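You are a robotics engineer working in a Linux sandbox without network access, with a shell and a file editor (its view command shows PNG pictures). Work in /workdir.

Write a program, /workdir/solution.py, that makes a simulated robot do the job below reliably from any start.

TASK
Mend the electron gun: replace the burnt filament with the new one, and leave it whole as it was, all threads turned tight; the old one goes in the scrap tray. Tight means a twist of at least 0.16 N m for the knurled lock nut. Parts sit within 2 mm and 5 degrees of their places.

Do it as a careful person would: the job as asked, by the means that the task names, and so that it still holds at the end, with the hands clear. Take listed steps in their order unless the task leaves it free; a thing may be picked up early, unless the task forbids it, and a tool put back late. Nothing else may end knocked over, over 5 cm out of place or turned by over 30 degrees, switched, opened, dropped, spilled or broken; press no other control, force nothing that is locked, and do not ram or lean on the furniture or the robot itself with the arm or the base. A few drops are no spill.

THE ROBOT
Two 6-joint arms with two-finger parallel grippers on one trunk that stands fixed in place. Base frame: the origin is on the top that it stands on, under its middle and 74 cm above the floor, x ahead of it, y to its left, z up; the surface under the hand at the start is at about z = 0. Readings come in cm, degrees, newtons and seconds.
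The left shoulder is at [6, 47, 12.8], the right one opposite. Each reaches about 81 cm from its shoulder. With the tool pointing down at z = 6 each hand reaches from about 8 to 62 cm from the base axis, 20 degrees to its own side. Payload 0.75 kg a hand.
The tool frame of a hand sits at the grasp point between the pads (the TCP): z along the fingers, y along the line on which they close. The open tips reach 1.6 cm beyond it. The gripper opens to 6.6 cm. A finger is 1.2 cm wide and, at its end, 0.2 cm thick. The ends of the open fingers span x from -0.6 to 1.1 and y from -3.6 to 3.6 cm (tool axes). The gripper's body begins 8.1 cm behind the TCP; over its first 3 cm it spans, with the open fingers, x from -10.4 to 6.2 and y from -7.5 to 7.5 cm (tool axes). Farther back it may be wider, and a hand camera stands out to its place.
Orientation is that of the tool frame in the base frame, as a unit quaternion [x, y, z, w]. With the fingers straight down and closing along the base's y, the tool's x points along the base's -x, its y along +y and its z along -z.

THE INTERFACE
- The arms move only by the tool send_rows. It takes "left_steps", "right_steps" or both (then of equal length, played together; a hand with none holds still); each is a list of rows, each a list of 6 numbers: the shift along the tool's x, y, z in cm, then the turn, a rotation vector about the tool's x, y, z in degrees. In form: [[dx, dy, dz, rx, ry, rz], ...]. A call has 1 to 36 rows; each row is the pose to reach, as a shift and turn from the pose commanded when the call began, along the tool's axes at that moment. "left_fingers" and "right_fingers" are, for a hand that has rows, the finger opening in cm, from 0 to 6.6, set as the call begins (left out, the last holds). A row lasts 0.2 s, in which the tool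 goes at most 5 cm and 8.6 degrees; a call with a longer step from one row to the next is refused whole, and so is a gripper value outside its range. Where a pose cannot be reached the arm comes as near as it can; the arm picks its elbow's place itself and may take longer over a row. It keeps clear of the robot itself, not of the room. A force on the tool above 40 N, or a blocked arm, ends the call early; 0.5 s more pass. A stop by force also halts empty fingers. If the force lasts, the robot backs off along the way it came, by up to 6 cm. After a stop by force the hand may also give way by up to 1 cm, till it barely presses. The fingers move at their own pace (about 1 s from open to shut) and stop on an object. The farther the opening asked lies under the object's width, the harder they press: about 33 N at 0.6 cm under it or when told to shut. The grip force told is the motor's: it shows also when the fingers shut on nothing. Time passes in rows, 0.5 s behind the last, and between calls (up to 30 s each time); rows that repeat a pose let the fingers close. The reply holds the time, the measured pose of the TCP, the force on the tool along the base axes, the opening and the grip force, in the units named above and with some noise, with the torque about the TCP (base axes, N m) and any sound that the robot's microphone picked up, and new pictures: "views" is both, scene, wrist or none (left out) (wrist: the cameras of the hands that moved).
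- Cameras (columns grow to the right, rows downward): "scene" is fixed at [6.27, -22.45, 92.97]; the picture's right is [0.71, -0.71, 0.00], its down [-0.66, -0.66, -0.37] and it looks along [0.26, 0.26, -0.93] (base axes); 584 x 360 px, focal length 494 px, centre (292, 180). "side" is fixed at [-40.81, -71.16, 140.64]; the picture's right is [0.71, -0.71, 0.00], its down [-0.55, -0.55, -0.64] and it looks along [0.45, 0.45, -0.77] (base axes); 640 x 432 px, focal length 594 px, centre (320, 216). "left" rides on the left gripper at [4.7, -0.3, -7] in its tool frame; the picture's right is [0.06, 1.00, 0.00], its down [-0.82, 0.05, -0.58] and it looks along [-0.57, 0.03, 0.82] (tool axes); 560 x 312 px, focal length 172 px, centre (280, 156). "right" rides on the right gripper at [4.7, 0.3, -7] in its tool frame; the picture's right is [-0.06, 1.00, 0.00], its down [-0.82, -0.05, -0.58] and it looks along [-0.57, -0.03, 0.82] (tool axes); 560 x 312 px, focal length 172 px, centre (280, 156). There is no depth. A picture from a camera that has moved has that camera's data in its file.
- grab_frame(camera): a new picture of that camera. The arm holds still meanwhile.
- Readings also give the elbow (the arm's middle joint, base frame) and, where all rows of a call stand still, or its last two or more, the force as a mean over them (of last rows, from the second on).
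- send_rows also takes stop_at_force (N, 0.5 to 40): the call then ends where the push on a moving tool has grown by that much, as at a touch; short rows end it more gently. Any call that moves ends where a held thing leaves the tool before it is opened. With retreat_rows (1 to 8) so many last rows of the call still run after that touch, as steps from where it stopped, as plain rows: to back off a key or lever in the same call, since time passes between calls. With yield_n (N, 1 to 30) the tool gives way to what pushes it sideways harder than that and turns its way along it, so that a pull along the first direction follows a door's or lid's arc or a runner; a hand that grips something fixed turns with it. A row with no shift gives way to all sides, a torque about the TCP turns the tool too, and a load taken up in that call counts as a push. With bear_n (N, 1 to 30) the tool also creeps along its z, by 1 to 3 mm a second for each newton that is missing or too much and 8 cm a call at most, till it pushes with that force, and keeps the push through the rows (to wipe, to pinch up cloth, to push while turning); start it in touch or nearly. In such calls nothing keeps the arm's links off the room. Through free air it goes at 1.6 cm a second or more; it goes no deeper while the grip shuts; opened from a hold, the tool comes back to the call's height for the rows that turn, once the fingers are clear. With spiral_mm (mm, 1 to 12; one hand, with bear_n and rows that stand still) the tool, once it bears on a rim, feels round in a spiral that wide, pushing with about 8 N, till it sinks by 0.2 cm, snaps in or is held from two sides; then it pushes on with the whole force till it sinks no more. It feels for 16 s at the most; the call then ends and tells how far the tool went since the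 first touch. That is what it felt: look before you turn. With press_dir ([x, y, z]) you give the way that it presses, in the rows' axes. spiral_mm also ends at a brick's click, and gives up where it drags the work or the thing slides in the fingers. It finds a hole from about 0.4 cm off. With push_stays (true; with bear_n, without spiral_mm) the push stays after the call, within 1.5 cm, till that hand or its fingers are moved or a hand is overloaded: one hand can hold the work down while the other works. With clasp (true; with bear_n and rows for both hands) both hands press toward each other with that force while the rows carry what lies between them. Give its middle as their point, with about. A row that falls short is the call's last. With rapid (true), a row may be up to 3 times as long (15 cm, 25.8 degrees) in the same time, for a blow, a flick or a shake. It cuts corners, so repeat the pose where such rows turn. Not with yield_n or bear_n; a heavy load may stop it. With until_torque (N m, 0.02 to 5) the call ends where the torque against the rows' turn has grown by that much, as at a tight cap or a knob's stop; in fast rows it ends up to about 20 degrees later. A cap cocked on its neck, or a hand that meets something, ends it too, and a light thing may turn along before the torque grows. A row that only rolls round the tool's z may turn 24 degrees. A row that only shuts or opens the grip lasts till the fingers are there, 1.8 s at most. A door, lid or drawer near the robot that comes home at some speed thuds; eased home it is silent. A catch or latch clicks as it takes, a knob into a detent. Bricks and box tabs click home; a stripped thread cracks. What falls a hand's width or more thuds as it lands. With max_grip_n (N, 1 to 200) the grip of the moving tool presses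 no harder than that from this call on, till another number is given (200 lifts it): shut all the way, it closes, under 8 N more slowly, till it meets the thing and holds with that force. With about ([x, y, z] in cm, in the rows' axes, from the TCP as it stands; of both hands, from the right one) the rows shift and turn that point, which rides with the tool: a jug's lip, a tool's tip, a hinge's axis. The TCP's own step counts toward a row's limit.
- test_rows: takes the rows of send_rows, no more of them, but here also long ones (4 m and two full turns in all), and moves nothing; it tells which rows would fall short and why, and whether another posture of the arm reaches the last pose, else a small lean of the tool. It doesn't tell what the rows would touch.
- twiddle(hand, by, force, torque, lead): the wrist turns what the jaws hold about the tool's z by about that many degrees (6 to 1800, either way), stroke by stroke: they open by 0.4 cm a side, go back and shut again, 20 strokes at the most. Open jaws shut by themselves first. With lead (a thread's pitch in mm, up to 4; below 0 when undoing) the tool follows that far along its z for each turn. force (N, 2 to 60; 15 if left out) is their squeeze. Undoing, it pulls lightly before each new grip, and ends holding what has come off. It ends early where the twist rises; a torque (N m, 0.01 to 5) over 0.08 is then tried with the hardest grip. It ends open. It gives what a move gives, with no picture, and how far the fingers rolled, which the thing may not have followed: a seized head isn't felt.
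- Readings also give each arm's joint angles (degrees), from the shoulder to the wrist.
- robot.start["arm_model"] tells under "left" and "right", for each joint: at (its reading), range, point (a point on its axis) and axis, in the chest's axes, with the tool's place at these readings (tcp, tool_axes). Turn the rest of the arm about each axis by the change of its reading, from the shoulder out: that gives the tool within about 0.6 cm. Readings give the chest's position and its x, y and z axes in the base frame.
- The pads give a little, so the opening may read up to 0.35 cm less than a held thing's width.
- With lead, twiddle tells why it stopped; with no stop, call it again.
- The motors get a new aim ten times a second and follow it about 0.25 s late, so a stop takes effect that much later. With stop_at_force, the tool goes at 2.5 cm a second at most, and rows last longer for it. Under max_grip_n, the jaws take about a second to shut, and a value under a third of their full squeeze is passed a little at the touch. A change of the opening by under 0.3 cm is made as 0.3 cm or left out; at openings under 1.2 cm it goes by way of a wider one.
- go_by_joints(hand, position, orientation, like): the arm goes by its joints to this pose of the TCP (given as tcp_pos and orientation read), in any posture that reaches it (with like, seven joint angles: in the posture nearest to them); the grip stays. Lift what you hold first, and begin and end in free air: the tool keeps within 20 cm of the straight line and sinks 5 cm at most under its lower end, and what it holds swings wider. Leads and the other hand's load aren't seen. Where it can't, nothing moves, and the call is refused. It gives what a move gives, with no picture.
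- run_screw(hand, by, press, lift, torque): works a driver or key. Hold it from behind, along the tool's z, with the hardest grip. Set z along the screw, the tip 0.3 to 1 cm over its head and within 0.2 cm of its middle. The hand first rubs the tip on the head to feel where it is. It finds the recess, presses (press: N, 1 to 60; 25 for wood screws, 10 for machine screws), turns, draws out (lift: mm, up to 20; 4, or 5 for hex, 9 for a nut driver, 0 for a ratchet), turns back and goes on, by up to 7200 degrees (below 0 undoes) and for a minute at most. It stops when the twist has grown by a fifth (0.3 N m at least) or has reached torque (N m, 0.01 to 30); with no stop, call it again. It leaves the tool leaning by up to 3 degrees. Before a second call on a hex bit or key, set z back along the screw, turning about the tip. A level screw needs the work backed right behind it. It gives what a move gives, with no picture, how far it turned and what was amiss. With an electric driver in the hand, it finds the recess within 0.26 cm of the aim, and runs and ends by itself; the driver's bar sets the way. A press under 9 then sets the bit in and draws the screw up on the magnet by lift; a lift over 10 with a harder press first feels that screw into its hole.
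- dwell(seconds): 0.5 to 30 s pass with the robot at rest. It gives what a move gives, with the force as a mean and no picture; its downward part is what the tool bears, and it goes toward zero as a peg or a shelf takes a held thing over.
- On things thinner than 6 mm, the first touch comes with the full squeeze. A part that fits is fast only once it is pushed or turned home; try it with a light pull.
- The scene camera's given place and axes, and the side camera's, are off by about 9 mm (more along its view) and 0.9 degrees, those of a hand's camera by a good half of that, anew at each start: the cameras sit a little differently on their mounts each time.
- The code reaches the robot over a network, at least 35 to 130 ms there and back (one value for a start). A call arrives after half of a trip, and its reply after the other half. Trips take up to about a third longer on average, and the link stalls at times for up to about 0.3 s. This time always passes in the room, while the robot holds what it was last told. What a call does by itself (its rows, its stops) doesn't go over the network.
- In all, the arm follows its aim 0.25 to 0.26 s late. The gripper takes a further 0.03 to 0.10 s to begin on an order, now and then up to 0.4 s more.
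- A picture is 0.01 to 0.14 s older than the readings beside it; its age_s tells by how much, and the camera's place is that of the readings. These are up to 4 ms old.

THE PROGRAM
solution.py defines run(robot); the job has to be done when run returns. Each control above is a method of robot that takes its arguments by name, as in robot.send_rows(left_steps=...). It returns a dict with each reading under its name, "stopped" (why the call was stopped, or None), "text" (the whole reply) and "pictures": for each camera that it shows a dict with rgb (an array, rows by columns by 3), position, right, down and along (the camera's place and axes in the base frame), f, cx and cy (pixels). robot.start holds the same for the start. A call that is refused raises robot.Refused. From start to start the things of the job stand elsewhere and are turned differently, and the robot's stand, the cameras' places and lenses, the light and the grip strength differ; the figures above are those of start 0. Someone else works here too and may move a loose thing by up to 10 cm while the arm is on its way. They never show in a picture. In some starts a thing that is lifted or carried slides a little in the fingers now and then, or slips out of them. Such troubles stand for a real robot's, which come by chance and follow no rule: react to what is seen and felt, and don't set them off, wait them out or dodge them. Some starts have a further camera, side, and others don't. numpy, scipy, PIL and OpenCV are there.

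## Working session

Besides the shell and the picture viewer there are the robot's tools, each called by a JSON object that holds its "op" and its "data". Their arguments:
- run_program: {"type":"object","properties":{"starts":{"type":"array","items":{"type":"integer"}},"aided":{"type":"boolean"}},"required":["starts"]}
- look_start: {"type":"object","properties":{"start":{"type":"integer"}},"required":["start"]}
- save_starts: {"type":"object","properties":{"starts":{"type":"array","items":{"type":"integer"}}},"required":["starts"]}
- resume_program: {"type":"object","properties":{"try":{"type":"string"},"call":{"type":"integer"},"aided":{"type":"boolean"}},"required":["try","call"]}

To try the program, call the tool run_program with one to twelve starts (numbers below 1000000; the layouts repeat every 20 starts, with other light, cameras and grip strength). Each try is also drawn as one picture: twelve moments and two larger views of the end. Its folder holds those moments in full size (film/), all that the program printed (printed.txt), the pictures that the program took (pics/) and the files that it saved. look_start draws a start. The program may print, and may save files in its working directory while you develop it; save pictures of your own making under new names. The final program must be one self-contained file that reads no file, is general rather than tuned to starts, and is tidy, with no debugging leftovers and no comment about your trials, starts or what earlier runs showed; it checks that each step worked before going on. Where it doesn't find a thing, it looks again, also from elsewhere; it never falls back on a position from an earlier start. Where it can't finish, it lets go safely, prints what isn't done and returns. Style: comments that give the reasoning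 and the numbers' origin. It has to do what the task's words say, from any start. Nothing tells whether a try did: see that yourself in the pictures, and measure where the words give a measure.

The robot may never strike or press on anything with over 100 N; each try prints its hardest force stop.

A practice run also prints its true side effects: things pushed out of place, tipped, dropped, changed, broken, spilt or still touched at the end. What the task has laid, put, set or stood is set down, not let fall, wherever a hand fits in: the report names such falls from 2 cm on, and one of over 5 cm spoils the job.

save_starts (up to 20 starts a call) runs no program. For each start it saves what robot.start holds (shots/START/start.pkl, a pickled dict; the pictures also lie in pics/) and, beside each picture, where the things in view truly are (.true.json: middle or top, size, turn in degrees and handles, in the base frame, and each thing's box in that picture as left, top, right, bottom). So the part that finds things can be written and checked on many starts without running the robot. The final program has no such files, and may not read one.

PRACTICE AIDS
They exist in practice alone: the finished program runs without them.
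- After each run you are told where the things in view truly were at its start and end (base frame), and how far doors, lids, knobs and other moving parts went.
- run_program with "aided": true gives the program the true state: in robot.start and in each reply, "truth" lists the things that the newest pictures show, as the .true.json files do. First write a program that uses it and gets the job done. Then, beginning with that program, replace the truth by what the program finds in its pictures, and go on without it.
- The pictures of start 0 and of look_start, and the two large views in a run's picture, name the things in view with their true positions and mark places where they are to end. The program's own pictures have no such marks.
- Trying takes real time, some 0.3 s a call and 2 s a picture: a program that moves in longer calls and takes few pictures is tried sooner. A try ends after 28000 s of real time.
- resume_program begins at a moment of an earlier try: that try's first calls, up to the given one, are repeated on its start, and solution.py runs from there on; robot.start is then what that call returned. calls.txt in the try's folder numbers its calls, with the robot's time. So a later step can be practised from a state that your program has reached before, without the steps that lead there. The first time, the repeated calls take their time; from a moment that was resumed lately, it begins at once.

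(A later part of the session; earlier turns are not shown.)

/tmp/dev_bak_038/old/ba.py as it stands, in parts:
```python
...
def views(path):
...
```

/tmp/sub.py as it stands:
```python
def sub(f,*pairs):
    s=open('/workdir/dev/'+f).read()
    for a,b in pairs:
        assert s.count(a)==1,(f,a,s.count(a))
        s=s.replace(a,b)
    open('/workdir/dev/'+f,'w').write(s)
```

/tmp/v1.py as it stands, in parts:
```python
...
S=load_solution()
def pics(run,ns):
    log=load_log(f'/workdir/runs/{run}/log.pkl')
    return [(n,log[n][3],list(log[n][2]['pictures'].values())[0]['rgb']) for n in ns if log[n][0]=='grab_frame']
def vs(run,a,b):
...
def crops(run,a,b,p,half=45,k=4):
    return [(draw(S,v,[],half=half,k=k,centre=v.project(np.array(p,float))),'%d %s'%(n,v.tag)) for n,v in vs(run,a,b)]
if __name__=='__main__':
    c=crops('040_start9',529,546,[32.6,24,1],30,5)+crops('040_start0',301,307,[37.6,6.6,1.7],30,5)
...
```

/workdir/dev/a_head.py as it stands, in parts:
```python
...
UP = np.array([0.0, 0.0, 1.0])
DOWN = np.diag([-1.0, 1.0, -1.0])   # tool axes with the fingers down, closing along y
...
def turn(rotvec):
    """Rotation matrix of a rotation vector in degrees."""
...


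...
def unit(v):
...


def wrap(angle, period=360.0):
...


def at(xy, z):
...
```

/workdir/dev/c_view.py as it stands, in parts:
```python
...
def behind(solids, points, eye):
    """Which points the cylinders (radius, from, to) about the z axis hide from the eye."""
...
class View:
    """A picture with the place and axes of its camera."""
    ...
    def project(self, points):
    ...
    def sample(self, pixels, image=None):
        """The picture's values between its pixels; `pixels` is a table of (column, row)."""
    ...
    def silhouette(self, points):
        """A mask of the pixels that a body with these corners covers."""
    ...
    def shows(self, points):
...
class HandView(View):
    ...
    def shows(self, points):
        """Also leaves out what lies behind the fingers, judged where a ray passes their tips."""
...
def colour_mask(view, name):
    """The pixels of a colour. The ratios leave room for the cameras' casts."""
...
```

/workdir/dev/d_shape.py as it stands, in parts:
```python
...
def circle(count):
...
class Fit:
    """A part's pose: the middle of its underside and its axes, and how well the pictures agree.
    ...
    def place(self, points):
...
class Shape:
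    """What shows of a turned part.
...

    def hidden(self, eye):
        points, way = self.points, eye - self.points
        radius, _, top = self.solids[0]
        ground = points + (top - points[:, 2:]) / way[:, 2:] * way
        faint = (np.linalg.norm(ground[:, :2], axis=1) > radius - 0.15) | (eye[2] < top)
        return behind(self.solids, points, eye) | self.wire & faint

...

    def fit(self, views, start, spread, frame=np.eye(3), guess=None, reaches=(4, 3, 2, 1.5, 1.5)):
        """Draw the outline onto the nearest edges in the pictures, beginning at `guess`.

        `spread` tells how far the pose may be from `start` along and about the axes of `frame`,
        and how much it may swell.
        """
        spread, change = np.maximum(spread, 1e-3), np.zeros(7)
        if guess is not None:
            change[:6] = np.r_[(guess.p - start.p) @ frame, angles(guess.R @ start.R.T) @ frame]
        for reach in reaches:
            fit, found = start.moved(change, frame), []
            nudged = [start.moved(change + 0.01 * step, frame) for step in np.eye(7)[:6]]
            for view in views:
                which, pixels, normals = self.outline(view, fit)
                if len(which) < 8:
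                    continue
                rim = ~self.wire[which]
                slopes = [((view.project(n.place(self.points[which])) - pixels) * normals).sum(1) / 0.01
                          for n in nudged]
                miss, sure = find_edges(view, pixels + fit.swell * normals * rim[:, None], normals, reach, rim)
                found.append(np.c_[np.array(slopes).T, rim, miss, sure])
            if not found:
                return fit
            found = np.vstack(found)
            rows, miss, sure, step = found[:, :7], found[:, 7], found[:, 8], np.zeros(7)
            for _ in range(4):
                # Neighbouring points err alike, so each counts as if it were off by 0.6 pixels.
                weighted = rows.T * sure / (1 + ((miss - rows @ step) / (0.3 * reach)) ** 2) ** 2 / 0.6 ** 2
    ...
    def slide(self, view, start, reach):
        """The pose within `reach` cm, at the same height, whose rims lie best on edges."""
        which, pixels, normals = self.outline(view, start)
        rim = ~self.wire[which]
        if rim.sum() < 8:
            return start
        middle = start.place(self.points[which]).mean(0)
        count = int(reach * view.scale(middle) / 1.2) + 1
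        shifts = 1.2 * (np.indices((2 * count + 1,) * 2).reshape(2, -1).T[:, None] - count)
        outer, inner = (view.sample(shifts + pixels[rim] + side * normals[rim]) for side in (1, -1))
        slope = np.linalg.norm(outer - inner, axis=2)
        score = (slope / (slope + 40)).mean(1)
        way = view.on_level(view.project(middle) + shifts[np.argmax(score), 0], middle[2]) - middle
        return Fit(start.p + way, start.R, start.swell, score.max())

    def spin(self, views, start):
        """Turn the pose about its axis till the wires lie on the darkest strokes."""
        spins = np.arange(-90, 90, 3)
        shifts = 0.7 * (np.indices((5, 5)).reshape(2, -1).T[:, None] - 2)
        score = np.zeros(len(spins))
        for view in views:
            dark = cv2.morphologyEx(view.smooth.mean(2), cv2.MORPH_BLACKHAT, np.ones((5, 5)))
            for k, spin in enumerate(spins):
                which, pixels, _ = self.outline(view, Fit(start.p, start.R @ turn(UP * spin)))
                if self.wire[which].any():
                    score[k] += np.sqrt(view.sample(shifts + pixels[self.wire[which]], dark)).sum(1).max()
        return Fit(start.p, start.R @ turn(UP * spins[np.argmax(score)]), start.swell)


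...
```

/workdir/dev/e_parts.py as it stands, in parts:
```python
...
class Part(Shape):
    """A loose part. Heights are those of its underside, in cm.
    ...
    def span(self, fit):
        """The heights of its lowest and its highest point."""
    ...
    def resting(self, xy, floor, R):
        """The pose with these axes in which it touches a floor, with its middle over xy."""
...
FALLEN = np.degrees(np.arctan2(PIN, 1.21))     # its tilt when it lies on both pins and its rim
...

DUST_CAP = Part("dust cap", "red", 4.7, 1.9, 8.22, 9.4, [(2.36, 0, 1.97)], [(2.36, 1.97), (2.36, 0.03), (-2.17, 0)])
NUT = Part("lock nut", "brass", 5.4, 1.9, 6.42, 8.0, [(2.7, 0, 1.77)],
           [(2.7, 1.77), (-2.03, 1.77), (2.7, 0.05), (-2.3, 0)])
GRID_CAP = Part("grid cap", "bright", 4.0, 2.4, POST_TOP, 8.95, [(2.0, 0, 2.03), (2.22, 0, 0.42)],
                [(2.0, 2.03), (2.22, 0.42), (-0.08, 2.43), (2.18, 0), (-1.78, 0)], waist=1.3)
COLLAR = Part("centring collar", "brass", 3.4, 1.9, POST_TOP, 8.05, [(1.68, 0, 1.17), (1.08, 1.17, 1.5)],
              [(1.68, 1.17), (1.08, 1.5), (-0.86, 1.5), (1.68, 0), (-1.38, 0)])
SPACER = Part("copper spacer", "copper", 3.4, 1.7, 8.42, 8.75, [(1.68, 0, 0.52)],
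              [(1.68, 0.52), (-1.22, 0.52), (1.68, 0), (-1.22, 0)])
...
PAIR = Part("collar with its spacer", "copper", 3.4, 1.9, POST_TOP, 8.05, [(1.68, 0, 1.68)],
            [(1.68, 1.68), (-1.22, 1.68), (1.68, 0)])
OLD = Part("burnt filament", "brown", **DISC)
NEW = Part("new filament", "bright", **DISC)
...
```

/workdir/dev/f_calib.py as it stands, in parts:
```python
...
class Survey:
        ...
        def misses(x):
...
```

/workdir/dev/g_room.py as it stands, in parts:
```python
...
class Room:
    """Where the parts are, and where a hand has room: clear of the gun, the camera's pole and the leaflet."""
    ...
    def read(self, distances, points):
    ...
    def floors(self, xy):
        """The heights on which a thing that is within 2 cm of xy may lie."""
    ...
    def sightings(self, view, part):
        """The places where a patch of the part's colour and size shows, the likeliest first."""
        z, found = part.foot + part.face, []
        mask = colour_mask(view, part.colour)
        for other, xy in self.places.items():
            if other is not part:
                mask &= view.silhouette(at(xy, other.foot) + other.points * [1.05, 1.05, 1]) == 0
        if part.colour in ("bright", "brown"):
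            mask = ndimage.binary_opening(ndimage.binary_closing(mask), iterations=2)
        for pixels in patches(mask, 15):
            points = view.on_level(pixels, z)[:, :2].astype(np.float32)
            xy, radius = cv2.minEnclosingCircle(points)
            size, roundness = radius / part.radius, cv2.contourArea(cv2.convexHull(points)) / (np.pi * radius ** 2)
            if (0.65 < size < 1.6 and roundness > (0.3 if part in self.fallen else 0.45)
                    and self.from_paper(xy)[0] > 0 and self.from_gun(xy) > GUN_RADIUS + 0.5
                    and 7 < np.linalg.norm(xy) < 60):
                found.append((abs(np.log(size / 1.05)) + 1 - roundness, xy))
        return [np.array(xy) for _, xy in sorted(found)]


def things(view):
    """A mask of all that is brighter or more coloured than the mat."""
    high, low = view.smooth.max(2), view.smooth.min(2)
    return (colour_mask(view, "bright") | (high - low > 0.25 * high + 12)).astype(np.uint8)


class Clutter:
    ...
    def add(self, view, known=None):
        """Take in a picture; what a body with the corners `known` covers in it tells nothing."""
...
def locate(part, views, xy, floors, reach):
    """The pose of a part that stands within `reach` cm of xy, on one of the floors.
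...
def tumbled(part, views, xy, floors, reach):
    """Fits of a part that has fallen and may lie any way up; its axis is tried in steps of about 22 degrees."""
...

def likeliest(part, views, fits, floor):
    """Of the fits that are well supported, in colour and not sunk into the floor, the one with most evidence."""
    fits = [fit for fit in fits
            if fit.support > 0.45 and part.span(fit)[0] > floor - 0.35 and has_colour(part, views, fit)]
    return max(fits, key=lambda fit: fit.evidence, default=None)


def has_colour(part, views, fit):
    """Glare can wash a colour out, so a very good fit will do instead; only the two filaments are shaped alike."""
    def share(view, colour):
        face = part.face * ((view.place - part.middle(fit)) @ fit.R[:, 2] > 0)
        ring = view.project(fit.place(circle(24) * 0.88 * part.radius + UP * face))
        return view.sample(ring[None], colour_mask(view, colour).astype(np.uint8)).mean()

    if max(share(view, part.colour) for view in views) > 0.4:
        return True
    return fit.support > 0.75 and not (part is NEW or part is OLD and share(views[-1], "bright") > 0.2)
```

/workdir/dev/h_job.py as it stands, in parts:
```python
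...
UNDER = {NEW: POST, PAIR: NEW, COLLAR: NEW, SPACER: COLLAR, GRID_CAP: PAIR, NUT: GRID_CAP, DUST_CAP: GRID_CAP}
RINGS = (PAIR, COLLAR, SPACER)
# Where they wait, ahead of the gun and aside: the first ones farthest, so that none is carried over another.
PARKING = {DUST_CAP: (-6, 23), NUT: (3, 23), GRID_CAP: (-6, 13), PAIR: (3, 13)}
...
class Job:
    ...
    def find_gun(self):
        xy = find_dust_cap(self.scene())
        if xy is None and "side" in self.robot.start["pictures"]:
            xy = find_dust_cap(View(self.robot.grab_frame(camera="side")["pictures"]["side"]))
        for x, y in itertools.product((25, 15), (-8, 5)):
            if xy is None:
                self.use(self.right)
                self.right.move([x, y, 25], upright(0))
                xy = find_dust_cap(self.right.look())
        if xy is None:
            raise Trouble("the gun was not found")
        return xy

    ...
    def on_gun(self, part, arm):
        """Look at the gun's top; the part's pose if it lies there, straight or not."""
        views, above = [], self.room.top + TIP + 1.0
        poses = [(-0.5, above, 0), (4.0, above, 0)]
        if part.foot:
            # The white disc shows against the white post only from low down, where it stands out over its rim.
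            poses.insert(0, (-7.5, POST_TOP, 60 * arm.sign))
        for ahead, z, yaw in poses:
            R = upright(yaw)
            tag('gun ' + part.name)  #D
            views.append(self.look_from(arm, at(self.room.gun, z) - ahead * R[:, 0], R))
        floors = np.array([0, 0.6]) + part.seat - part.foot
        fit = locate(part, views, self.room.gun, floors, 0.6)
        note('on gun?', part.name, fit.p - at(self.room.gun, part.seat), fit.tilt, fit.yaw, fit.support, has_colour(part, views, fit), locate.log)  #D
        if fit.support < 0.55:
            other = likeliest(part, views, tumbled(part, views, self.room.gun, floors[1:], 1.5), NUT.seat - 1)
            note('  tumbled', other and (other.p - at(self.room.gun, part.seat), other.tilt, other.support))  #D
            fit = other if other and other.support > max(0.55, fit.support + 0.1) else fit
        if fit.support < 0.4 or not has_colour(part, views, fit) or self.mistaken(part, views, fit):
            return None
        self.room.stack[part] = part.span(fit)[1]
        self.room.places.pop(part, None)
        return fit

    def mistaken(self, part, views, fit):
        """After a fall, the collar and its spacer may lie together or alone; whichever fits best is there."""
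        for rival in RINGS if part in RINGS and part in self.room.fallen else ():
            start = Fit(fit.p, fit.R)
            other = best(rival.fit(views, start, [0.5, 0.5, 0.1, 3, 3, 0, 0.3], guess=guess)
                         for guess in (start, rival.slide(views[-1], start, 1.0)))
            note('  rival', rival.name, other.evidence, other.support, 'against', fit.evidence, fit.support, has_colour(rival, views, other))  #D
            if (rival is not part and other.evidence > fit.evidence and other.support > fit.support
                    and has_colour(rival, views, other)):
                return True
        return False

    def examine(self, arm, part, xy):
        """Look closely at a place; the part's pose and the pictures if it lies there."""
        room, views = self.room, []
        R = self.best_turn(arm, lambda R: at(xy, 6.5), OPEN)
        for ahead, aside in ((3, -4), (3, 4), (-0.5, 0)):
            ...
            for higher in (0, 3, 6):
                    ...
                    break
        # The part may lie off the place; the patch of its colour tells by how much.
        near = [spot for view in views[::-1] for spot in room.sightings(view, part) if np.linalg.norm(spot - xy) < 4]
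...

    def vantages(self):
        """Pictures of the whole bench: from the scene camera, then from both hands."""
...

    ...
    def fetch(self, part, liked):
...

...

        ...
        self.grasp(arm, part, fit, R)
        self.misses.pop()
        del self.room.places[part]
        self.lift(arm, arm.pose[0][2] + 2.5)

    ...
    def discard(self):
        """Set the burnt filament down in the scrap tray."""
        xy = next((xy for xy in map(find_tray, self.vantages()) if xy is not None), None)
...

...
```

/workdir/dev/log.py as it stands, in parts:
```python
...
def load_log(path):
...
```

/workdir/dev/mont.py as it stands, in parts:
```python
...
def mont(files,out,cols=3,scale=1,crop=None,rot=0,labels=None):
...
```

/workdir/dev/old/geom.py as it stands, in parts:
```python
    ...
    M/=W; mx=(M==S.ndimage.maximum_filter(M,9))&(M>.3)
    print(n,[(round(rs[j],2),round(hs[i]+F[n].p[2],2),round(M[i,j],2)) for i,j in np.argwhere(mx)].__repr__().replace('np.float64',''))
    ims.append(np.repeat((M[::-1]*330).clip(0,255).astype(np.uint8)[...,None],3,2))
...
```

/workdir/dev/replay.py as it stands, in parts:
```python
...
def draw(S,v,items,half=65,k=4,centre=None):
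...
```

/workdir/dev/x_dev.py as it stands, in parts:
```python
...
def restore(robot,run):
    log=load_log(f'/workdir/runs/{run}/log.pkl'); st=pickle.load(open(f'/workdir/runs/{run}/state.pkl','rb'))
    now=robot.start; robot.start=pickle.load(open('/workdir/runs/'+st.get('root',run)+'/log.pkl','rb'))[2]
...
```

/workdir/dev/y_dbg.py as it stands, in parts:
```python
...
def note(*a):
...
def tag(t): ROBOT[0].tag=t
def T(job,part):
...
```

```bash
cd /workdir; grep -e DROP -e ' T ' -e chosen -e HITCH -e RESULT -e ' set ' -e gripped -e missed runs/041_start12/notes.txt | sed 's/np.float64//g; s/array//g; s/ True \[(.*//' | cut -c1-130 | head -80
```

```text
105: gripped dust cap miss [-0.02 0.12 -0.04] w 4.61 in hand [-0.07 0.01 1.77] [-0.41 -0.12 -0.29] -0.34 0.75
112: DROP dust cap [2.69 -17.72 10.00] 90
112:   T dust cap [26.5, -19.1, 1.1] y-80.0 t0;
120:   chosen (([ 25.71, -19.13,  -0.18]), 3, (0.91), 131) 3
128: gripped dust cap miss [-0.09 0.16 -0.01] w 4.51 in hand [-0.08 -0.00 1.86] [-0.17 -0.49 0.85] -0.89 0.92
143: set dust cap 0.00 True [0.17 0.01 -0.08] 0.60/-0.02/0.0 0.51/0.03/2.6 0.27/-0.05/0.9 0.18/0.01/1.4 -0.01/-0.03/1.0 -0.05/0.08
147: RESULT dust cap True 54
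147:   T dust cap [17.3, -24.0, 1.1] y-80.0 t0;
161: gripped lock nut miss [-0.13 0.02 0.03] w 5.25 in hand [0.02 -0.02 1.83] [0.55 -0.38 -67.67] -0.55 0.68
214: DROP lock nut [0.86 -2.32 13.15] 0
214:   T knurled lock nut [-17.7, -27.9, -24.6] y162.0 t95;
226:   chosen None 0
246:   chosen None 0
248: HITCH the lock nut was not found
276:   chosen None 0
278: HITCH the lock nut was not found
302: HITCH the lock nut was not found
328:   chosen None 0
330: HITCH the lock nut was not found
332: RESULT lock nut False 185
332:   T knurled lock nut [-187.0, -19.3, -71.3] y-148.0 t90;
347: gripped grid cap miss [-0.01 0.01 0.14] w 3.93 in hand [-0.01 0.01 2.48] [-0.22 0.40 -0.59] 0.04 0.74
356: DROP grid cap [2.91 -16.20 10.00] 60
356:   T grid cap [24.5, -16.4, 1.2] y-79.0 t180;
364:   chosen (([ 23.68, -16.41,   2.4 ]), 175, (0.78), 135) 3
373: gripped grid cap miss [-0.05 0.02 -0.05] w 4.01 in hand [0.83 0.04 -0.05] [-164.99 16.33 -59.32] -0.19 0.66
396: set grid cap 90.77 True [0.39 0.05 -0.22] 1.03/0.22/1.4 0.90/0.25/2.6 0.83/0.32/2.2 0.74/0.39/2.1 0.49/0.28/1.4 0.37/0.31/1.3
405:   chosen None 0
414:   chosen (([ 20.76, -14.03,   2.39]), 175, (0.79), 155) 3
421: gripped grid cap miss [-0.04 0.06 0.02] w 4.08 in hand [0.82 -0.01 -0.01] [-138.57 68.65 -51.05] -0.16 0.69
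442: set grid cap 90.14 True [0.36 -0.32 -0.18] 0.92/0.10/2.2 0.80/0.13/1.7 0.79/0.27/2.3 0.55/0.18/1.2 0.48/0.26/2.2 0.32/0.25/2.
451:   chosen None 3
460:   chosen None 3
475: HITCH the grid cap was not found
490: missed [-0.01 0.06 0.02] 2.87
490: HITCH the fingers missed the grid cap
499: HITCH the grid cap is no longer where it was
507: HITCH the grid cap is no longer where it was
510: RESULT grid cap False 176
510:   T grid cap [17.5, -13.5, 2.0] y-84.0 t97;
525: gripped collar with its spacer miss [0.02 -0.04 0.13] w 3.33 in hand [-0.01 0.00 1.99] [0.00 -0.66 -0.11] -0.05 0.83
530: DROP collar with its spacer [0.64 -1.50 12.81] 0
530:   T centring collar [23.0, -14.4, 0.8] y67.0 t180; copper spacer [26.7, -17.5, 0.3] y136.0 t180;
542:   chosen None 0
551:   chosen None 3
557:   chosen (([ 22.4 , -14.75,   0.55]), 21, (0.53), 43) 5
565: gripped collar with its spacer miss [0.00 0.03 -0.02] w 3.25 in hand [-0.32 -0.02 1.75] [-15.97 -17.07 92.71] -1.96 0.50
584: set collar with its spacer 0.00 True [0.04 0.52 0.69] 0.84/0.04/0.5 0.71/0.07/0.4 0.71/0.22/3.0 0.71/0.36/5.5 0.69/0.50/6.1 0
592: set collar with its spacer 0.00 True [-0.19 0.91 0.28] 0.56/0.02/7.5 0.47/0.07/8.1 0.43/0.18/10.0 0.34/0.25/11.2 0.34/0.40/13
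596: RESULT collar with its spacer True 84
606:   chosen (([ 29.47, -10.28,   1.32]), 134, (0.74), 0) 3
615: gripped new filament miss [-0.07 -0.06 -0.09] w 2.45 in hand [0.52 0.00 1.00] [79.34 73.34 68.75] -0.12 0.93
625: DROP new filament [-6.56 -13.46 10.00] 60
633:   chosen None 3
642:   chosen None 3
649:   chosen (([ 40.25, -10.93,   1.35]), 129, (0.61), 0) 3
657: gripped new filament miss [-0.08 0.10 -0.08] w 1.92 in hand [0.25 0.33 0.85] [-24.73 136.77 62.88] 0.22 0.75
680: set new filament 122.70 True [0.48 -0.02 -0.26] 0.69/-0.01/0.7 0.69/0.14/2.0 0.51/0.10/0.6 0.33/0.07/1.3 0.11/0.01/1.8 -0.12/
689:   chosen (([ 13.91, -16.71,   1.31]), 133, (0.82), 0) 3
693: HITCH something is in the way of the right hand
702:   chosen (([ 13.89, -16.72,   1.31]), 133, (0.82), 0) 3
710: gripped new filament miss [-0.08 0.10 -0.05] w 1.89 in hand [-0.07 0.24 0.82] [-18.34 146.48 57.26] -0.28 0.47
732: set new filament 132.59 True [0.03 -0.11 -0.18] 0.94/0.08/2.2 0.79/0.08/0.9 0.62/0.06/1.6 0.39/-0.01/2.1 0.11/-0.15/0.7 0.10/
741:   chosen (([ 15.15, -16.44,   1.33]), 133, (0.85), 0) 3
741: HITCH the right arm cannot reach [ 15.  -17.4   5.6]
749:   chosen (([ 15.13, -16.46,   1.32]), 133, (0.8), 0) 3
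757: gripped new filament miss [0.06 -0.03 0.01] w 1.85 in hand [-0.02 0.29 0.82] [-8.05 161.77 69.57] -0.18 0.51
778: set new filament 133.34 True [0.09 -0.11 -0.15] 0.87/-0.02/0.9 0.71/-0.02/1.7 0.51/-0.08/1.6 0.33/-0.10/0.1 0.26/-0.02/0.8 0.
787:   chosen (([ 14.96, -16.54,   1.3 ]), 132, (0.85), 0) 3
795: gripped new filament miss [-0.14 -0.02 0.01] w 1.80 in hand [-0.22 0.28 0.84] [-11.01 158.68 69.19] -0.27 0.58
815: set new filament 132.51 True [0.02 0.17 -0.18] 0.79/0.03/0.1 0.69/0.08/2.1 0.41/-0.05/0.8 0.39/0.08/2.3 0.24/0.08/2.1 0.11/0.
824:   chosen (([ 14.88, -16.3 ,   1.28]), 133, (0.77), 0) 3
830: gripped new filament miss [-0.01 0.03 0.02] w 1.97 in hand [0.02 0.29 0.75] [-12.74 158.77 68.71] -0.14 0.74
849: set new filament 132.86 True [0.11 0.07 0.01] 0.86/0.08/0.7 0.75/0.12/1.8 0.56/0.08/1.2 0.39/0.06/2.2 0.29/0.11/1.7 0.04/0.01
858:   chosen (([ 14.92, -16.5 ,   1.32]), 133, (0.8), 0) 3
866: gripped new filament miss [0.10 0.04 0.10] w 1.87 in hand [0.09 0.32 0.88] [-14.04 158.53 67.70] -0.18 0.53
886: set new filament 133.36 True [0.19 0.15 -0.17] 0.84/0.01/0.8 0.72/0.03/1.3 0.52/-0.01/1.5 0.38/-0.01/1.4 0.26/0.03/1.7 -0.01/
895:   chosen (([ 14.88, -16.36,   1.31]), 133, (0.83), 0) 3
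903: gripped new filament miss [-0.02 -0.04 -0.01] w 1.82 in hand [-0.07 0.27 0.82] [-3.25 161.63 69.86] -0.23 0.49
925: set new filament 133.08 True [0.01 -0.05 -0.15] 0.95/0.09/1.9 0.68/-0.04/1.4 0.66/0.10/0.8 0.35/-0.06/0.7 0.30/0.04/2.4 0.19/
```

```bash
cd /workdir; cat > /tmp/v2.py <<'EOF'
import sys; sys.path.insert(0,'/tmp')
from v1 import *
c=crops('041_start1',129,134,[5,-23.7,1.1],50,2)[-3:]+crops('041_start5',106,111,[24.97,-14.35,1.1],50,2)[-3:]+crops('041_start15',126,131,[30.3,-29.2,1.1],50,2)[-3:]+crops('041_start12',114,120,[25.7,-19.1,1.1],50,2)[-3:]
c+=crops('041_start12',358,364,[23.7,-16.4,1.2],50,2)[-3:]+crops('041_start12',445,451,[16.7,-13.5,2],50,2)[-3:]+crops('041_start12',454,460,[16.7,-13.5,2],50,2)[-3:]+crops('041_start12',551,557,[22.4,-14.5,1],50,2)[-3:]
c+=crops('041_start1',180,186,[16.3,-24.5,2.4],50,2)[-3:]+crops('041_start15',164,170,[17.7,-24.3,2.4],50,2)[-3:]
mont([x for x,_ in c],'/tmp/m.png',cols=6,labels=[l for _,l in c])
EOF
python3 /tmp/v2.py
```

```text
(no output)
```

View /tmp/m.png

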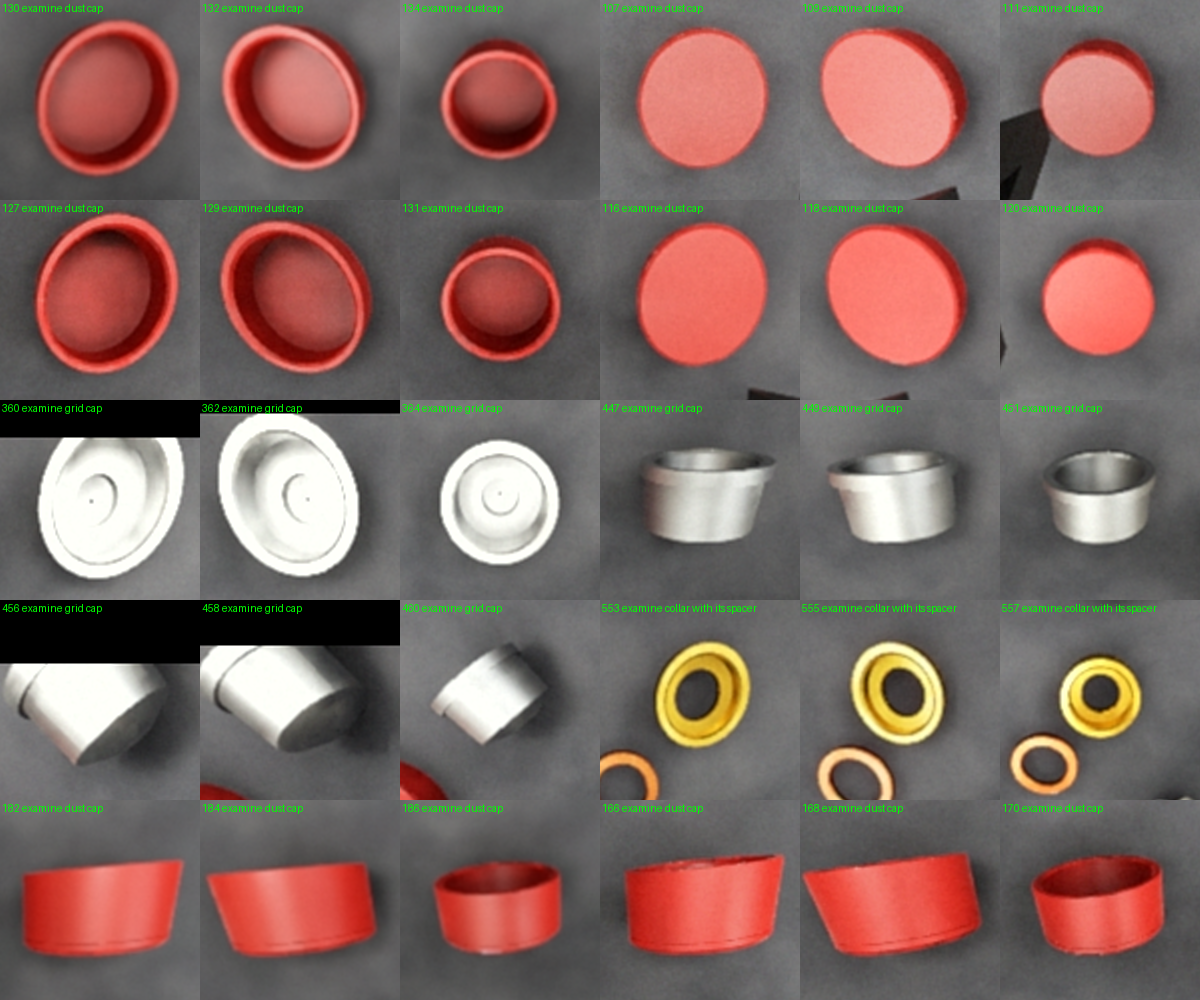

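```bash
cd /workdir; cat > /tmp/v2.py <<'EOF'
import sys; sys.path.insert(0,'/tmp')
from v1 import *
def prof(run,a,b,part,xy,rims,R=S.turn([180,0,0]),z=0):
    V=[v for n,v in vs(run,a,b)][-3:]
    sh=S.Shape(part.solids,rims); st=part.resting(np.array(xy),0,R)
    f=sh.fit(V,sh.slide(V[-1],st,1.5),[0.5,0.5,0.3,6,6,1,0.2]); print(run,part.name,f.p,round(f.tilt),round(f.support,2),round(f.swell,2))
    rs=np.arange(0.6,part.radius+0.55,0.02); out=[]
    for v in V:
        P=f.place(rs[:,None,None]*S.circle(90)[None]+[0,0,z]); g=v.sample(v.project(P)); d=np.linalg.norm(g[4:]-g[:-4],axis=2); out.append(np.median(d,axis=1))
    o=np.mean(out,0); pk=[(round(rs[i+2],2),int(o[i])) for i in range(1,len(o)-1) if o[i]>o[i-1] and o[i]>=o[i+1] and o[i]>4]; print('   ',[(float(a),b) for a,b in pk])
prof('041_start1',129,134,S.DUST_CAP,[5,-23.7],[(2.36,0),(2.36,1.97)])
prof('041_start15',126,131,S.DUST_CAP,[30.3,-29.2],[(2.36,0),(2.36,1.97)])
prof('041_start5',106,111,S.DUST_CAP,[24.97,-14.35],[(2.36,0),(2.36,1.97)],np.eye(3),1.97)
prof('041_start12',358,364,S.GRID_CAP,[23.7,-16.4],[(2.2,0),(2.22,.42),(2,2.03)])
prof('041_start12',551,557,S.COLLAR,[22.4,-14.5],[(1.68,0),(1.68,1.17)])
prof('040_start3',209,214,S.NUT,[20.9,-9.8],[(2.7,0),(2.7,1.77)])
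EOF
python3 /tmp/v2.py
```

```text
041_start1 dust cap [  5.02 -23.7    2.11] 179 0.99 -0.06
    [(1.06, 5), (1.1, 5), (1.14, 5), (1.22, 5), (1.32, 6), (1.42, 5), (1.46, 5), (1.52, 5), (1.58, 5), (1.64, 5), (2.04, 47), (2.38, 62)]
041_start15 dust cap [ 30.3  -29.17   2.  ] 180 0.98 -0.12
    [(0.92, 4), (1.0, 4), (1.04, 4), (1.18, 5), (1.28, 6), (1.38, 6), (1.42, 6), (1.56, 6), (1.72, 4), (2.04, 46), (2.14, 50), (2.38, 67), (2.72, 4)]
041_start5 dust cap [ 24.96 -14.36   0.07] 3 0.8 -0.31
    [(2.32, 46)]
041_start12 grid cap [ 23.73 -16.43   2.3 ] 180 0.86 -0.41
    [(1.06, 4), (1.34, 5), (1.42, 5), (1.5, 5), (1.72, 31), (1.82, 48), (2.22, 142)]
041_start12 centring collar [ 22.28 -14.52   1.27] 178 0.91 -0.34
    [(0.66, 23), (1.02, 34), (1.18, 15), (1.32, 33), (1.44, 57), (1.72, 111)]
040_start3 lock nut [20.9  -9.77  1.71] 180 0.96 -0.03
    [(1.72, 11), (1.78, 11), (1.88, 12), (1.94, 10), (2.02, 11), (2.36, 88), (2.7, 132)]
```

```bash
cd /workdir; cat > /tmp/ed5.py <<'EOF'
import sys; sys.path.insert(0,'/tmp')
from sub import sub
sub('e_parts.py',('(-2.17, 0)]','(-2.04, 0)]'),('(-2.3, 0)]','(-2.36, 0)]'),('(-1.78, 0)]','(-1.8, 0)]'),('(-1.38, 0)]','(-1.42, 0)]'))
s=open('/workdir/dev/d_shape.py').read()
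a=s.index('    def hidden(self, eye):'); b=s.index('    def fit(self')
s=s[:a]+'''    def edges(self, eye, flanks):
        """The edges that the part itself leaves in view: their points, their directions and which are rims."""
        points, rim = self.points, ~self.wire
        along = self.along * np.sign(eye[2] - points[:, 2:])
        for (radius, low, high), side in itertools.product(self.solids if flanks else (), (1, -1)):
            angle = np.arctan2(eye[1], eye[0]) + side * np.arccos(radius / max(np.linalg.norm(eye[:2]), radius))
            heights = np.arange(low + 0.1, high, 0.2)[:, None] * UP
            points = np.vstack([points, at((radius + 0.015) * np.array([np.cos(angle), np.sin(angle)]), 0) + heights])
            along, rim = np.vstack([along, 0 * heights + side * UP]), np.r_[rim, [True] * len(heights)]
        radius, _, top = self.solids[0]
        ground = points + (top - points[:, 2:]) / (eye[2] - points[:, 2:]) * (eye - points)
        backed = (np.linalg.norm(ground[:, :2], axis=1) < radius - 0.15) & (eye[2] > top)
        shown = ~behind(self.solids, points, eye) & (rim | backed)
        return points[shown], along[shown], rim[shown]

    def outline(self, view, fit):
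        """The points that show, their pixels, the outward normals of their edges and which are rims.

        The straight flanks count only for a part that lies on its side.
        """
        points, along, rim = self.edges((view.place - fit.p) @ fit.R, abs(fit.tilt - 90) < 40)
        shown = view.shows(fit.place(points))
        pixels = view.project(fit.place(points[shown]))
        along = view.project(fit.place((points + 0.01 * along)[shown])) - pixels
        return points[shown], pixels, unit(along[:, ::-1] * [-1, 1] + 1e-9), rim[shown]

'''+s[b:]
open('/workdir/dev/d_shape.py','w').write(s)
sub('d_shape.py',
('''                which, pixels, normals = self.outline(view, fit)
                if len(which) < 8:
                    continue
                rim = ~self.wire[which]
                slopes = [((view.project(n.place(self.points[which])) - pixels) * normals).sum(1) / 0.01
                          for n in nudged]
''','''                points, pixels, normals, rim = self.outline(view, fit)
                if len(points) < 8:
                    continue
                slopes = [((view.project(n.place(points)) - pixels) * normals).sum(1) / 0.01 for n in nudged]
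'''),
('''        which, pixels, normals = self.outline(view, start)
        rim = ~self.wire[which]
        if rim.sum() < 8:
            return start
        middle = start.place(self.points[which]).mean(0)
''','''        points, pixels, normals, rim = self.outline(view, start)
        if rim.sum() < 8:
            return start
        middle = start.place(points).mean(0)
'''),
('''                which, pixels, _ = self.outline(view, Fit(start.p, start.R @ turn(UP * spin)))
                if self.wire[which].any():
                    score[k] += np.sqrt(view.sample(shifts + pixels[self.wire[which]], dark)).sum(1).max()
''','''                _, pixels, _, rim = self.outline(view, Fit(start.p, start.R @ turn(UP * spin)))
                if not rim.all():
                    score[k] += np.sqrt(view.sample(shifts + pixels[~rim], dark)).sum(1).max()
'''))
sub('g_room.py',
('''        ring = view.project(fit.place(circle(24) * 0.88 * part.radius + UP * face))
        return view.sample(ring[None], colour_mask(view, colour).astype(np.uint8)).mean()
''','''        ring = view.project(fit.place(circle(24) * 0.88 * part.radius + UP * face))
        mask = colour_mask(view, colour).astype(np.uint8)
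        if abs(fit.tilt - 90) < 30:
            return cv2.mean(mask, view.silhouette(fit.place(part.points)))[0]
        return view.sample(ring[None], mask).mean()
'''),
('''def likeliest(''','''def mistaken(part, views, fit):
    """After a fall, the collar and its spacer may lie together or alone; whichever fits best is there."""
    for rival in RINGS if part in RINGS else ():
        starts = [rival.resting(part.middle(fit)[:2], part.span(fit)[0], R) for R in (fit.R, np.eye(3), DOWN)]
        for start in starts[:3 if rival is COLLAR else 2] if rival is not part else ():
            other = rival.fit(views, rival.slide(views[-1], start, 1.0), [0.5, 0.5, 0.1, 3, 3, 0, 0.3])
            if other.evidence > fit.evidence and other.support > fit.support and has_colour(rival, views, other):
                return True
    return False


def likeliest('''),
('''def things(view):''','''    def identify(self, part, views, xy):
        """The pose of a part that lies at xy, or up to 4 cm from there; None if the pictures don't show it."""
        near = [spot for view in views[::-1] for spot in self.sightings(view, part) if np.linalg.norm(spot - xy) < 4]
        spots = [xy] + [spot for spot in near if np.linalg.norm(spot - xy) > 1][:1]
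        floor = min(self.floors(spots[-1]))
        fits = [locate(part, views, spot, self.floors(spot), 1.5) for spot in spots]
        self.log = [(round(f.tilt), round(float(f.support), 2), round(f.evidence)) for f in fits] + [len(near)]  #D
        if near and part is not PAIR and (part in self.fallen or not likeliest(part, views, fits, floor)):
            fits += tumbled(part, views, near[0], self.floors(near[0]), 1.5)
        fit = likeliest(part, views, fits, floor)
        self.fits = fits  #D
        if fit is None or part in self.fallen and mistaken(part, views, fit):
            return None
        if part.foot and FALLEN + 7 < fit.tilt < 60:
            # A filament cannot rest so; but it does rest the other way up, on its rim and its wire, at 132 degrees.
            return Fit(fit.place(UP * part.face), fit.R @ turn([180, 0, 0]), fit.swell, fit.support)
        return fit


def things(view):'''),
('''sorted(found)]


    def identify''','''sorted(found)]

    def identify'''))
sub('e_parts.py',('''OLD = Part(''','''RINGS = (PAIR, COLLAR, SPACER)
OLD = Part('''))
s=open('/workdir/dev/h_job.py').read()
s=s.replace('RINGS = (PAIR, COLLAR, SPACER)\n','')
a=s.index('    def mistaken(self'); b=s.index('    def examine(self'); s=s[:a]+s[b:]
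a=s.index("        # The part may lie off the place; the patch"); b=s.index('    def vantages')
s=s[:a]+'''        fit = room.identify(part, views, xy)
        note('examined', part.name, xy, room.log, fit and 'p %s t%.0f y%.0f s%.2f e%d' % (fit.p.round(2), fit.tilt, fit.yaw, fit.support, fit.evidence))  #D
        return fit and (fit, views)

'''+s[b:]
s=s.replace('''        if fit.support < 0.4 or not has_colour(part, views, fit) or self.mistaken(part, views, fit):
''','''        if fit.support < 0.4 or not has_colour(part, views, fit):
            return None
        if part in self.room.fallen and mistaken(part, views, fit):
''')
s=s.replace('''        self.misses.pop()
''','''        self.misses.clear()
''')
open('/workdir/dev/h_job.py','w').write(s)
EOF
python3 /tmp/ed5.py && dev/mk.sh && cat > /tmp/c8.py <<'EOF'
# offline test of Room.identify on logged examine views: c8.py RUN...   (every part that truly lies near is sought, and also the wrong rings)
import sys; sys.path.insert(0,'/tmp')
from v1 import *
import time,os
P={'dust cap':S.DUST_CAP,'knurled lock nut':S.NUT,'grid cap':S.GRID_CAP,'centring collar':S.COLLAR,'copper spacer':S.SPACER,'new filament':S.NEW,'burnt filament':S.OLD}
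def groups(run):
    g=[]
    for n,v in vs(run,0,1e9):
        v.n=n
        if g and (not v.tag.startswith('examine') or v.tag!=g[-1].tag or n-g[-1].n>4 or len(g)==3): yield g; g=[]
        if v.tag.startswith('examine'): g.append(v)
    if g: yield g
def room_of(run):
    st=pickle.load(open(f'runs/{run}/state.pkl','rb')); log=load_log(f'runs/{run}/log.pkl')
    sc=[l for l in log if l[0]=='grab_frame' and l[1]['camera']=='scene'][1]
    return S.Room(S.View(sc[2]['pictures']['scene']),st['xy'],st['yaw'])
def cases(run,limit=2):
    room=room_of(run); room.stack={}; seen={}
    for g in groups(run):
        c=g[-1].tcp[:2]; T={t['name']:t for v in g for t in v.truth}
        for n,t in T.items():
            key=(n,round(t['tilt']/20) if 'tilt' in t else 0)
            if n in P and t['centre'][2]<5 and np.linalg.norm(c-t['centre'][:2])<3.5 and tuple(t['centre']) not in seen.setdefault(key,set()) and len(seen[key])<limit:
                seen[key].add(tuple(t['centre'])); part=P[n]
                if n=='centring collar' and 'copper spacer' in T and np.linalg.norm(np.subtract(T['copper spacer']['centre'],t['centre']))<1: part=S.PAIR
                if n=='copper spacer' and 'centring collar' in T and np.linalg.norm(np.subtract(T['centring collar']['centre'],t['centre']))<1: continue
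                for v in g: v.blocks=[(S.Fit(S.at(room.gun,0)),[(2.9,1,6.2),(2.1,1,7.15)])]
                room.tray=np.array(T['scrap tray']['centre'][:2]) if 'scrap tray' in T else None
                yield room,part,t,g
if __name__=='__main__':
  ims=[];lab=[]
  for run in sys.argv[1:]:
    for room,true,t,g in cases(run):
      for part in (S.RINGS if true in S.RINGS else [true]):
        t0=time.time(); xy=g[-1].tcp[:2]+0.5*g[-1].tool[:2,0]*-1; room.fallen={part}
        b=room.identify(part,g,xy)
        f=lambda x:'None' if x is None else 't%d s%.2f e%d'%(x.tilt,x.support,x.evidence)
        flip=b and S.likeliest(part,g,[x for x in room.fits if x.R[:,2]@b.R[:,2]<0.5],0)
        ok=(b is None) if part is not true else b is not None and abs(S.wrap(b.tilt-t['tilt'],180 if part is S.SPACER else 360))<9
        if not ok or part is true: print('  ' if ok else '!!',run[-7:],g[-1].n,part.name[:12],len(g),'true',true.name[:8],t['tilt'],'|',f(b),'| 2nd',f(flip),'| best',f(max(room.fits,key=lambda x:x.evidence)),'%.0fs'%(time.time()-t0))
        if not ok:
            b=b or max(room.fits,key=lambda x:x.evidence)
            for v in (g[0],g[-1]): ims.append(draw(S,v,[(part,b)],half=50,k=3)); lab.append('%s %d'%(part.name,g[-1].n))
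  if ims: mont(ims[:16],'/tmp/m.png',cols=4,labels=lab)
EOF
time python3 /tmp/c8.py 041_start1 041_start5 041_start12 041_start15 040_start3 040_start6 040_start9 040_start0 038_start1 038_start13 038_start17
```

```text
   _start1 134 dust cap 3 true dust cap 180 | t178 s0.80 e181 | 2nd t1 s0.99 e156 | best t178 s0.80 e181 1s
   _start1 186 dust cap 3 true dust cap 87 | t89 s0.65 e92 | 2nd t88 s0.63 e81 | best t89 s0.65 e92 1s
   _start1 221 dust cap 3 true dust cap 0 | t2 s0.84 e117 | 2nd t170 s0.56 e72 | best t2 s0.84 e117 2s
   _start1 257 dust cap 3 true dust cap 90 | t91 s0.56 e76 | 2nd t88 s0.57 e62 | best t91 s0.56 e76 1s
   _start1 292 dust cap 3 true dust cap 180 | t178 s0.77 e166 | 2nd t0 s0.93 e138 | best t178 s0.77 e166 2s
   _start1 374 dust cap 3 true dust cap 0 | t0 s0.89 e131 | 2nd t169 s0.56 e67 | best t0 s0.89 e131 2s
   _start5 111 dust cap 3 true dust cap 0 | t3 s0.87 e120 | 2nd t176 s0.47 e29 | best t3 s0.87 e120 2s
   _start5 145 dust cap 3 true dust cap 90 | t91 s0.67 e127 | 2nd t88 s0.73 e120 | best t91 s0.67 e127 1s
   _start5 183 dust cap 3 true dust cap 180 | t178 s0.78 e167 | 2nd t0 s0.99 e154 | best t178 s0.78 e167 2s
   _start5 219 dust cap 3 true dust cap 90 | t89 s0.70 e108 | 2nd t90 s0.62 e102 | best t89 s0.70 e108 1s
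   _start5 256 dust cap 3 true dust cap 0 | t3 s0.84 e91 | 2nd t177 s0.59 e66 | best t3 s0.84 e91 2s
   _start5 330 dust cap 3 true dust cap 180 | t179 s0.76 e153 | 2nd t6 s0.74 e80 | best t179 s0.76 e153 2s
   start12 120 dust cap 3 true dust cap 0 | t2 s0.91 e130 | 2nd t169 s0.54 e60 | best t2 s0.91 e130 2s
   start12 226 new filament 3 true new fila 0 | t0 s0.80 e127 | 2nd t177 s0.82 e55 | best t0 s0.80 e127 3s
   start12 364 grid cap 3 true grid cap 180 | t175 s0.79 e138 | 2nd t23 s0.55 e44 | best t175 s0.79 e138 2s
   start12 414 grid cap 3 true grid cap 180 | t175 s0.75 e142 | 2nd t24 s0.63 e78 | best t175 s0.75 e142 2s
   start12 451 grid cap 3 true grid cap 97 | t96 s0.66 e149 | 2nd None | best t96 s0.66 e149 2s
   start12 551 copper space 3 true copper s 180 | t0 s0.85 e147 | 2nd None | best t0 s0.85 e147 1s
   start12 557 centring col 3 true centring 180 | t175 s0.81 e137 | 2nd t0 s0.53 e54 | best t175 s0.81 e137 2s
!! start12 557 copper space 3 true centring 180 | t6 s0.61 e66 | 2nd None | best t6 s0.61 e66 1s
   start15 131 dust cap 3 true dust cap 180 | t179 s0.76 e162 | 2nd t0 s0.97 e148 | best t179 s0.76 e162 1s
   start15 170 dust cap 3 true dust cap 90 | t90 s0.70 e107 | 2nd t90 s0.60 e93 | best t90 s0.70 e107 1s
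   start15 208 dust cap 3 true dust cap 0 | t0 s0.87 e117 | 2nd t171 s0.51 e47 | best t0 s0.87 e117 2s
   start15 247 dust cap 3 true dust cap 90 | t87 s0.70 e109 | 2nd t91 s0.53 e61 | best t87 s0.70 e109 1s
   start15 285 dust cap 3 true dust cap 180 | t179 s0.80 e152 | 2nd t0 s0.99 e123 | best t179 s0.80 e152 2s
   start15 364 dust cap 3 true dust cap 0 | t1 s0.89 e126 | 2nd t168 s0.54 e59 | best t1 s0.89 e126 2s
   _start6 253 lock nut 3 true lock nut 90 | t89 s0.67 e149 | 2nd t88 s0.61 e104 | best t89 s0.67 e149 2s
   _start6 270 lock nut 3 true lock nut 90 | t88 s0.52 e44 | 2nd t89 s0.49 e41 | best t88 s0.52 e44 2s
   _start6 309 lock nut 3 true lock nut 0 | t0 s0.99 e281 | 2nd t170 s0.51 e53 | best t0 s0.99 e281 2s
   _start6 464 burnt filame 3 true burnt fi 132 | t133 s0.63 e0 | 2nd t46 s0.63 e54 | best t46 s0.63 e54 2s
   _start6 594 new filament 3 true new fila 0 | t0 s0.78 e141 | 2nd t175 s0.78 e64 | best t0 s0.78 e141 3s
   _start6 660 new filament 3 true new fila 33 | t33 s0.92 e182 | 2nd None | best t33 s0.92 e182 2s
   _start6 733 collar with  3 true collar w 0 | t0 s0.94 e179 | 2nd None | best t0 s0.94 e179 0s
   _start6 755 collar with  3 true collar w 0 | t0 s0.85 e148 | 2nd None | best t0 s0.85 e148 0s
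!! _start6 755 copper space 3 true collar w 0 | t4 s0.87 e152 | 2nd None | best t4 s0.87 e152 1s
   _start6 1007 grid cap 3 true grid cap 0 | t0 s0.86 e150 | 2nd None | best t0 s0.86 e150 2s
   _start6 1056 lock nut 3 true lock nut 0 | t0 s0.91 e245 | 2nd t179 s0.56 e82 | best t0 s0.91 e245 2s
   _start6 1219 dust cap 3 true dust cap 0 | t0 s0.86 e122 | 2nd t177 s0.54 e61 | best t0 s0.86 e122 2s
   _start9 329 new filament 3 true new fila 33 | t33 s0.95 e169 | 2nd None | best t33 s0.95 e169 2s
   _start9 537 new filament 3 true new fila 132 | t132 s0.77 e0 | 2nd t47 s0.77 e93 | best t47 s0.77 e93 2s
   _start9 588 new filament 3 true new fila 132 | t133 s0.80 e0 | 2nd t46 s0.80 e94 | best t46 s0.80 e94 3s
   _start0 307 burnt filame 1 true burnt fi 33 | t30 s0.93 e48 | 2nd t149 s0.94 e33 | best t30 s0.93 e48 1s
   _start1 325 new filament 3 true new fila 0 | t0 s0.81 e151 | 2nd None | best t0 s0.81 e151 3s
   _start1 381 collar with  3 true collar w 0 | t0 s0.82 e137 | 2nd None | best t0 s0.82 e137 0s
   _start1 435 centring col 2 true centring 90 | t88 s0.72 e100 | 2nd t98 s0.46 e18 | best t88 s0.72 e100 1s
   _start1 435 grid cap 2 true grid cap 0 | t0 s0.79 e72 | 2nd t171 s0.66 e53 | best t0 s0.79 e72 2s
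   _start1 447 burnt filame 3 true burnt fi 1 | t0 s0.82 e139 | 2nd t175 s0.83 e69 | best t0 s0.82 e139 3s
   _start1 528 dust cap 2 true dust cap 0 | t0 s0.86 e83 | 2nd t166 s0.66 e71 | best t0 s0.86 e83 1s
   _start1 571 copper space 2 true copper s 180 | t0 s0.82 e93 | 2nd None | best t0 s0.82 e93 1s
   start13 236 new filament 3 true new fila 0 | t0 s0.76 e130 | 2nd None | best t0 s0.76 e130 3s
!! start13 243 grid cap 2 true grid cap 97 | None | 2nd None | best t24 s0.31 e-18 2s
   start17 267 copper space 3 true copper s 180 | t0 s0.85 e150 | 2nd None | best t0 s0.85 e150 1s
   start17 366 new filament 3 true new fila 0 | t1 s0.79 e141 | 2nd t167 s0.73 e51 | best t1 s0.79 e141 2s
   start17 419 copper space 3 true copper s 180 | t0 s0.89 e162 | 2nd None | best t0 s0.89 e162 1s
!! start17 448 collar with  3 true centring 43 | t0 s0.46 e19 | 2nd None | best t0 s0.46 e19 0s
!! start17 448 centring col 3 true centring 43 | None | 2nd None | best t0 s0.34 e-24 0s
   start17 448 lock nut 3 true lock nut 0 | t0 s0.87 e233 | 2nd t166 s0.55 e80 | best t0 s0.87 e233 2s
real	3m3.127s
user	2m53.936s
sys	0m8.909s
```

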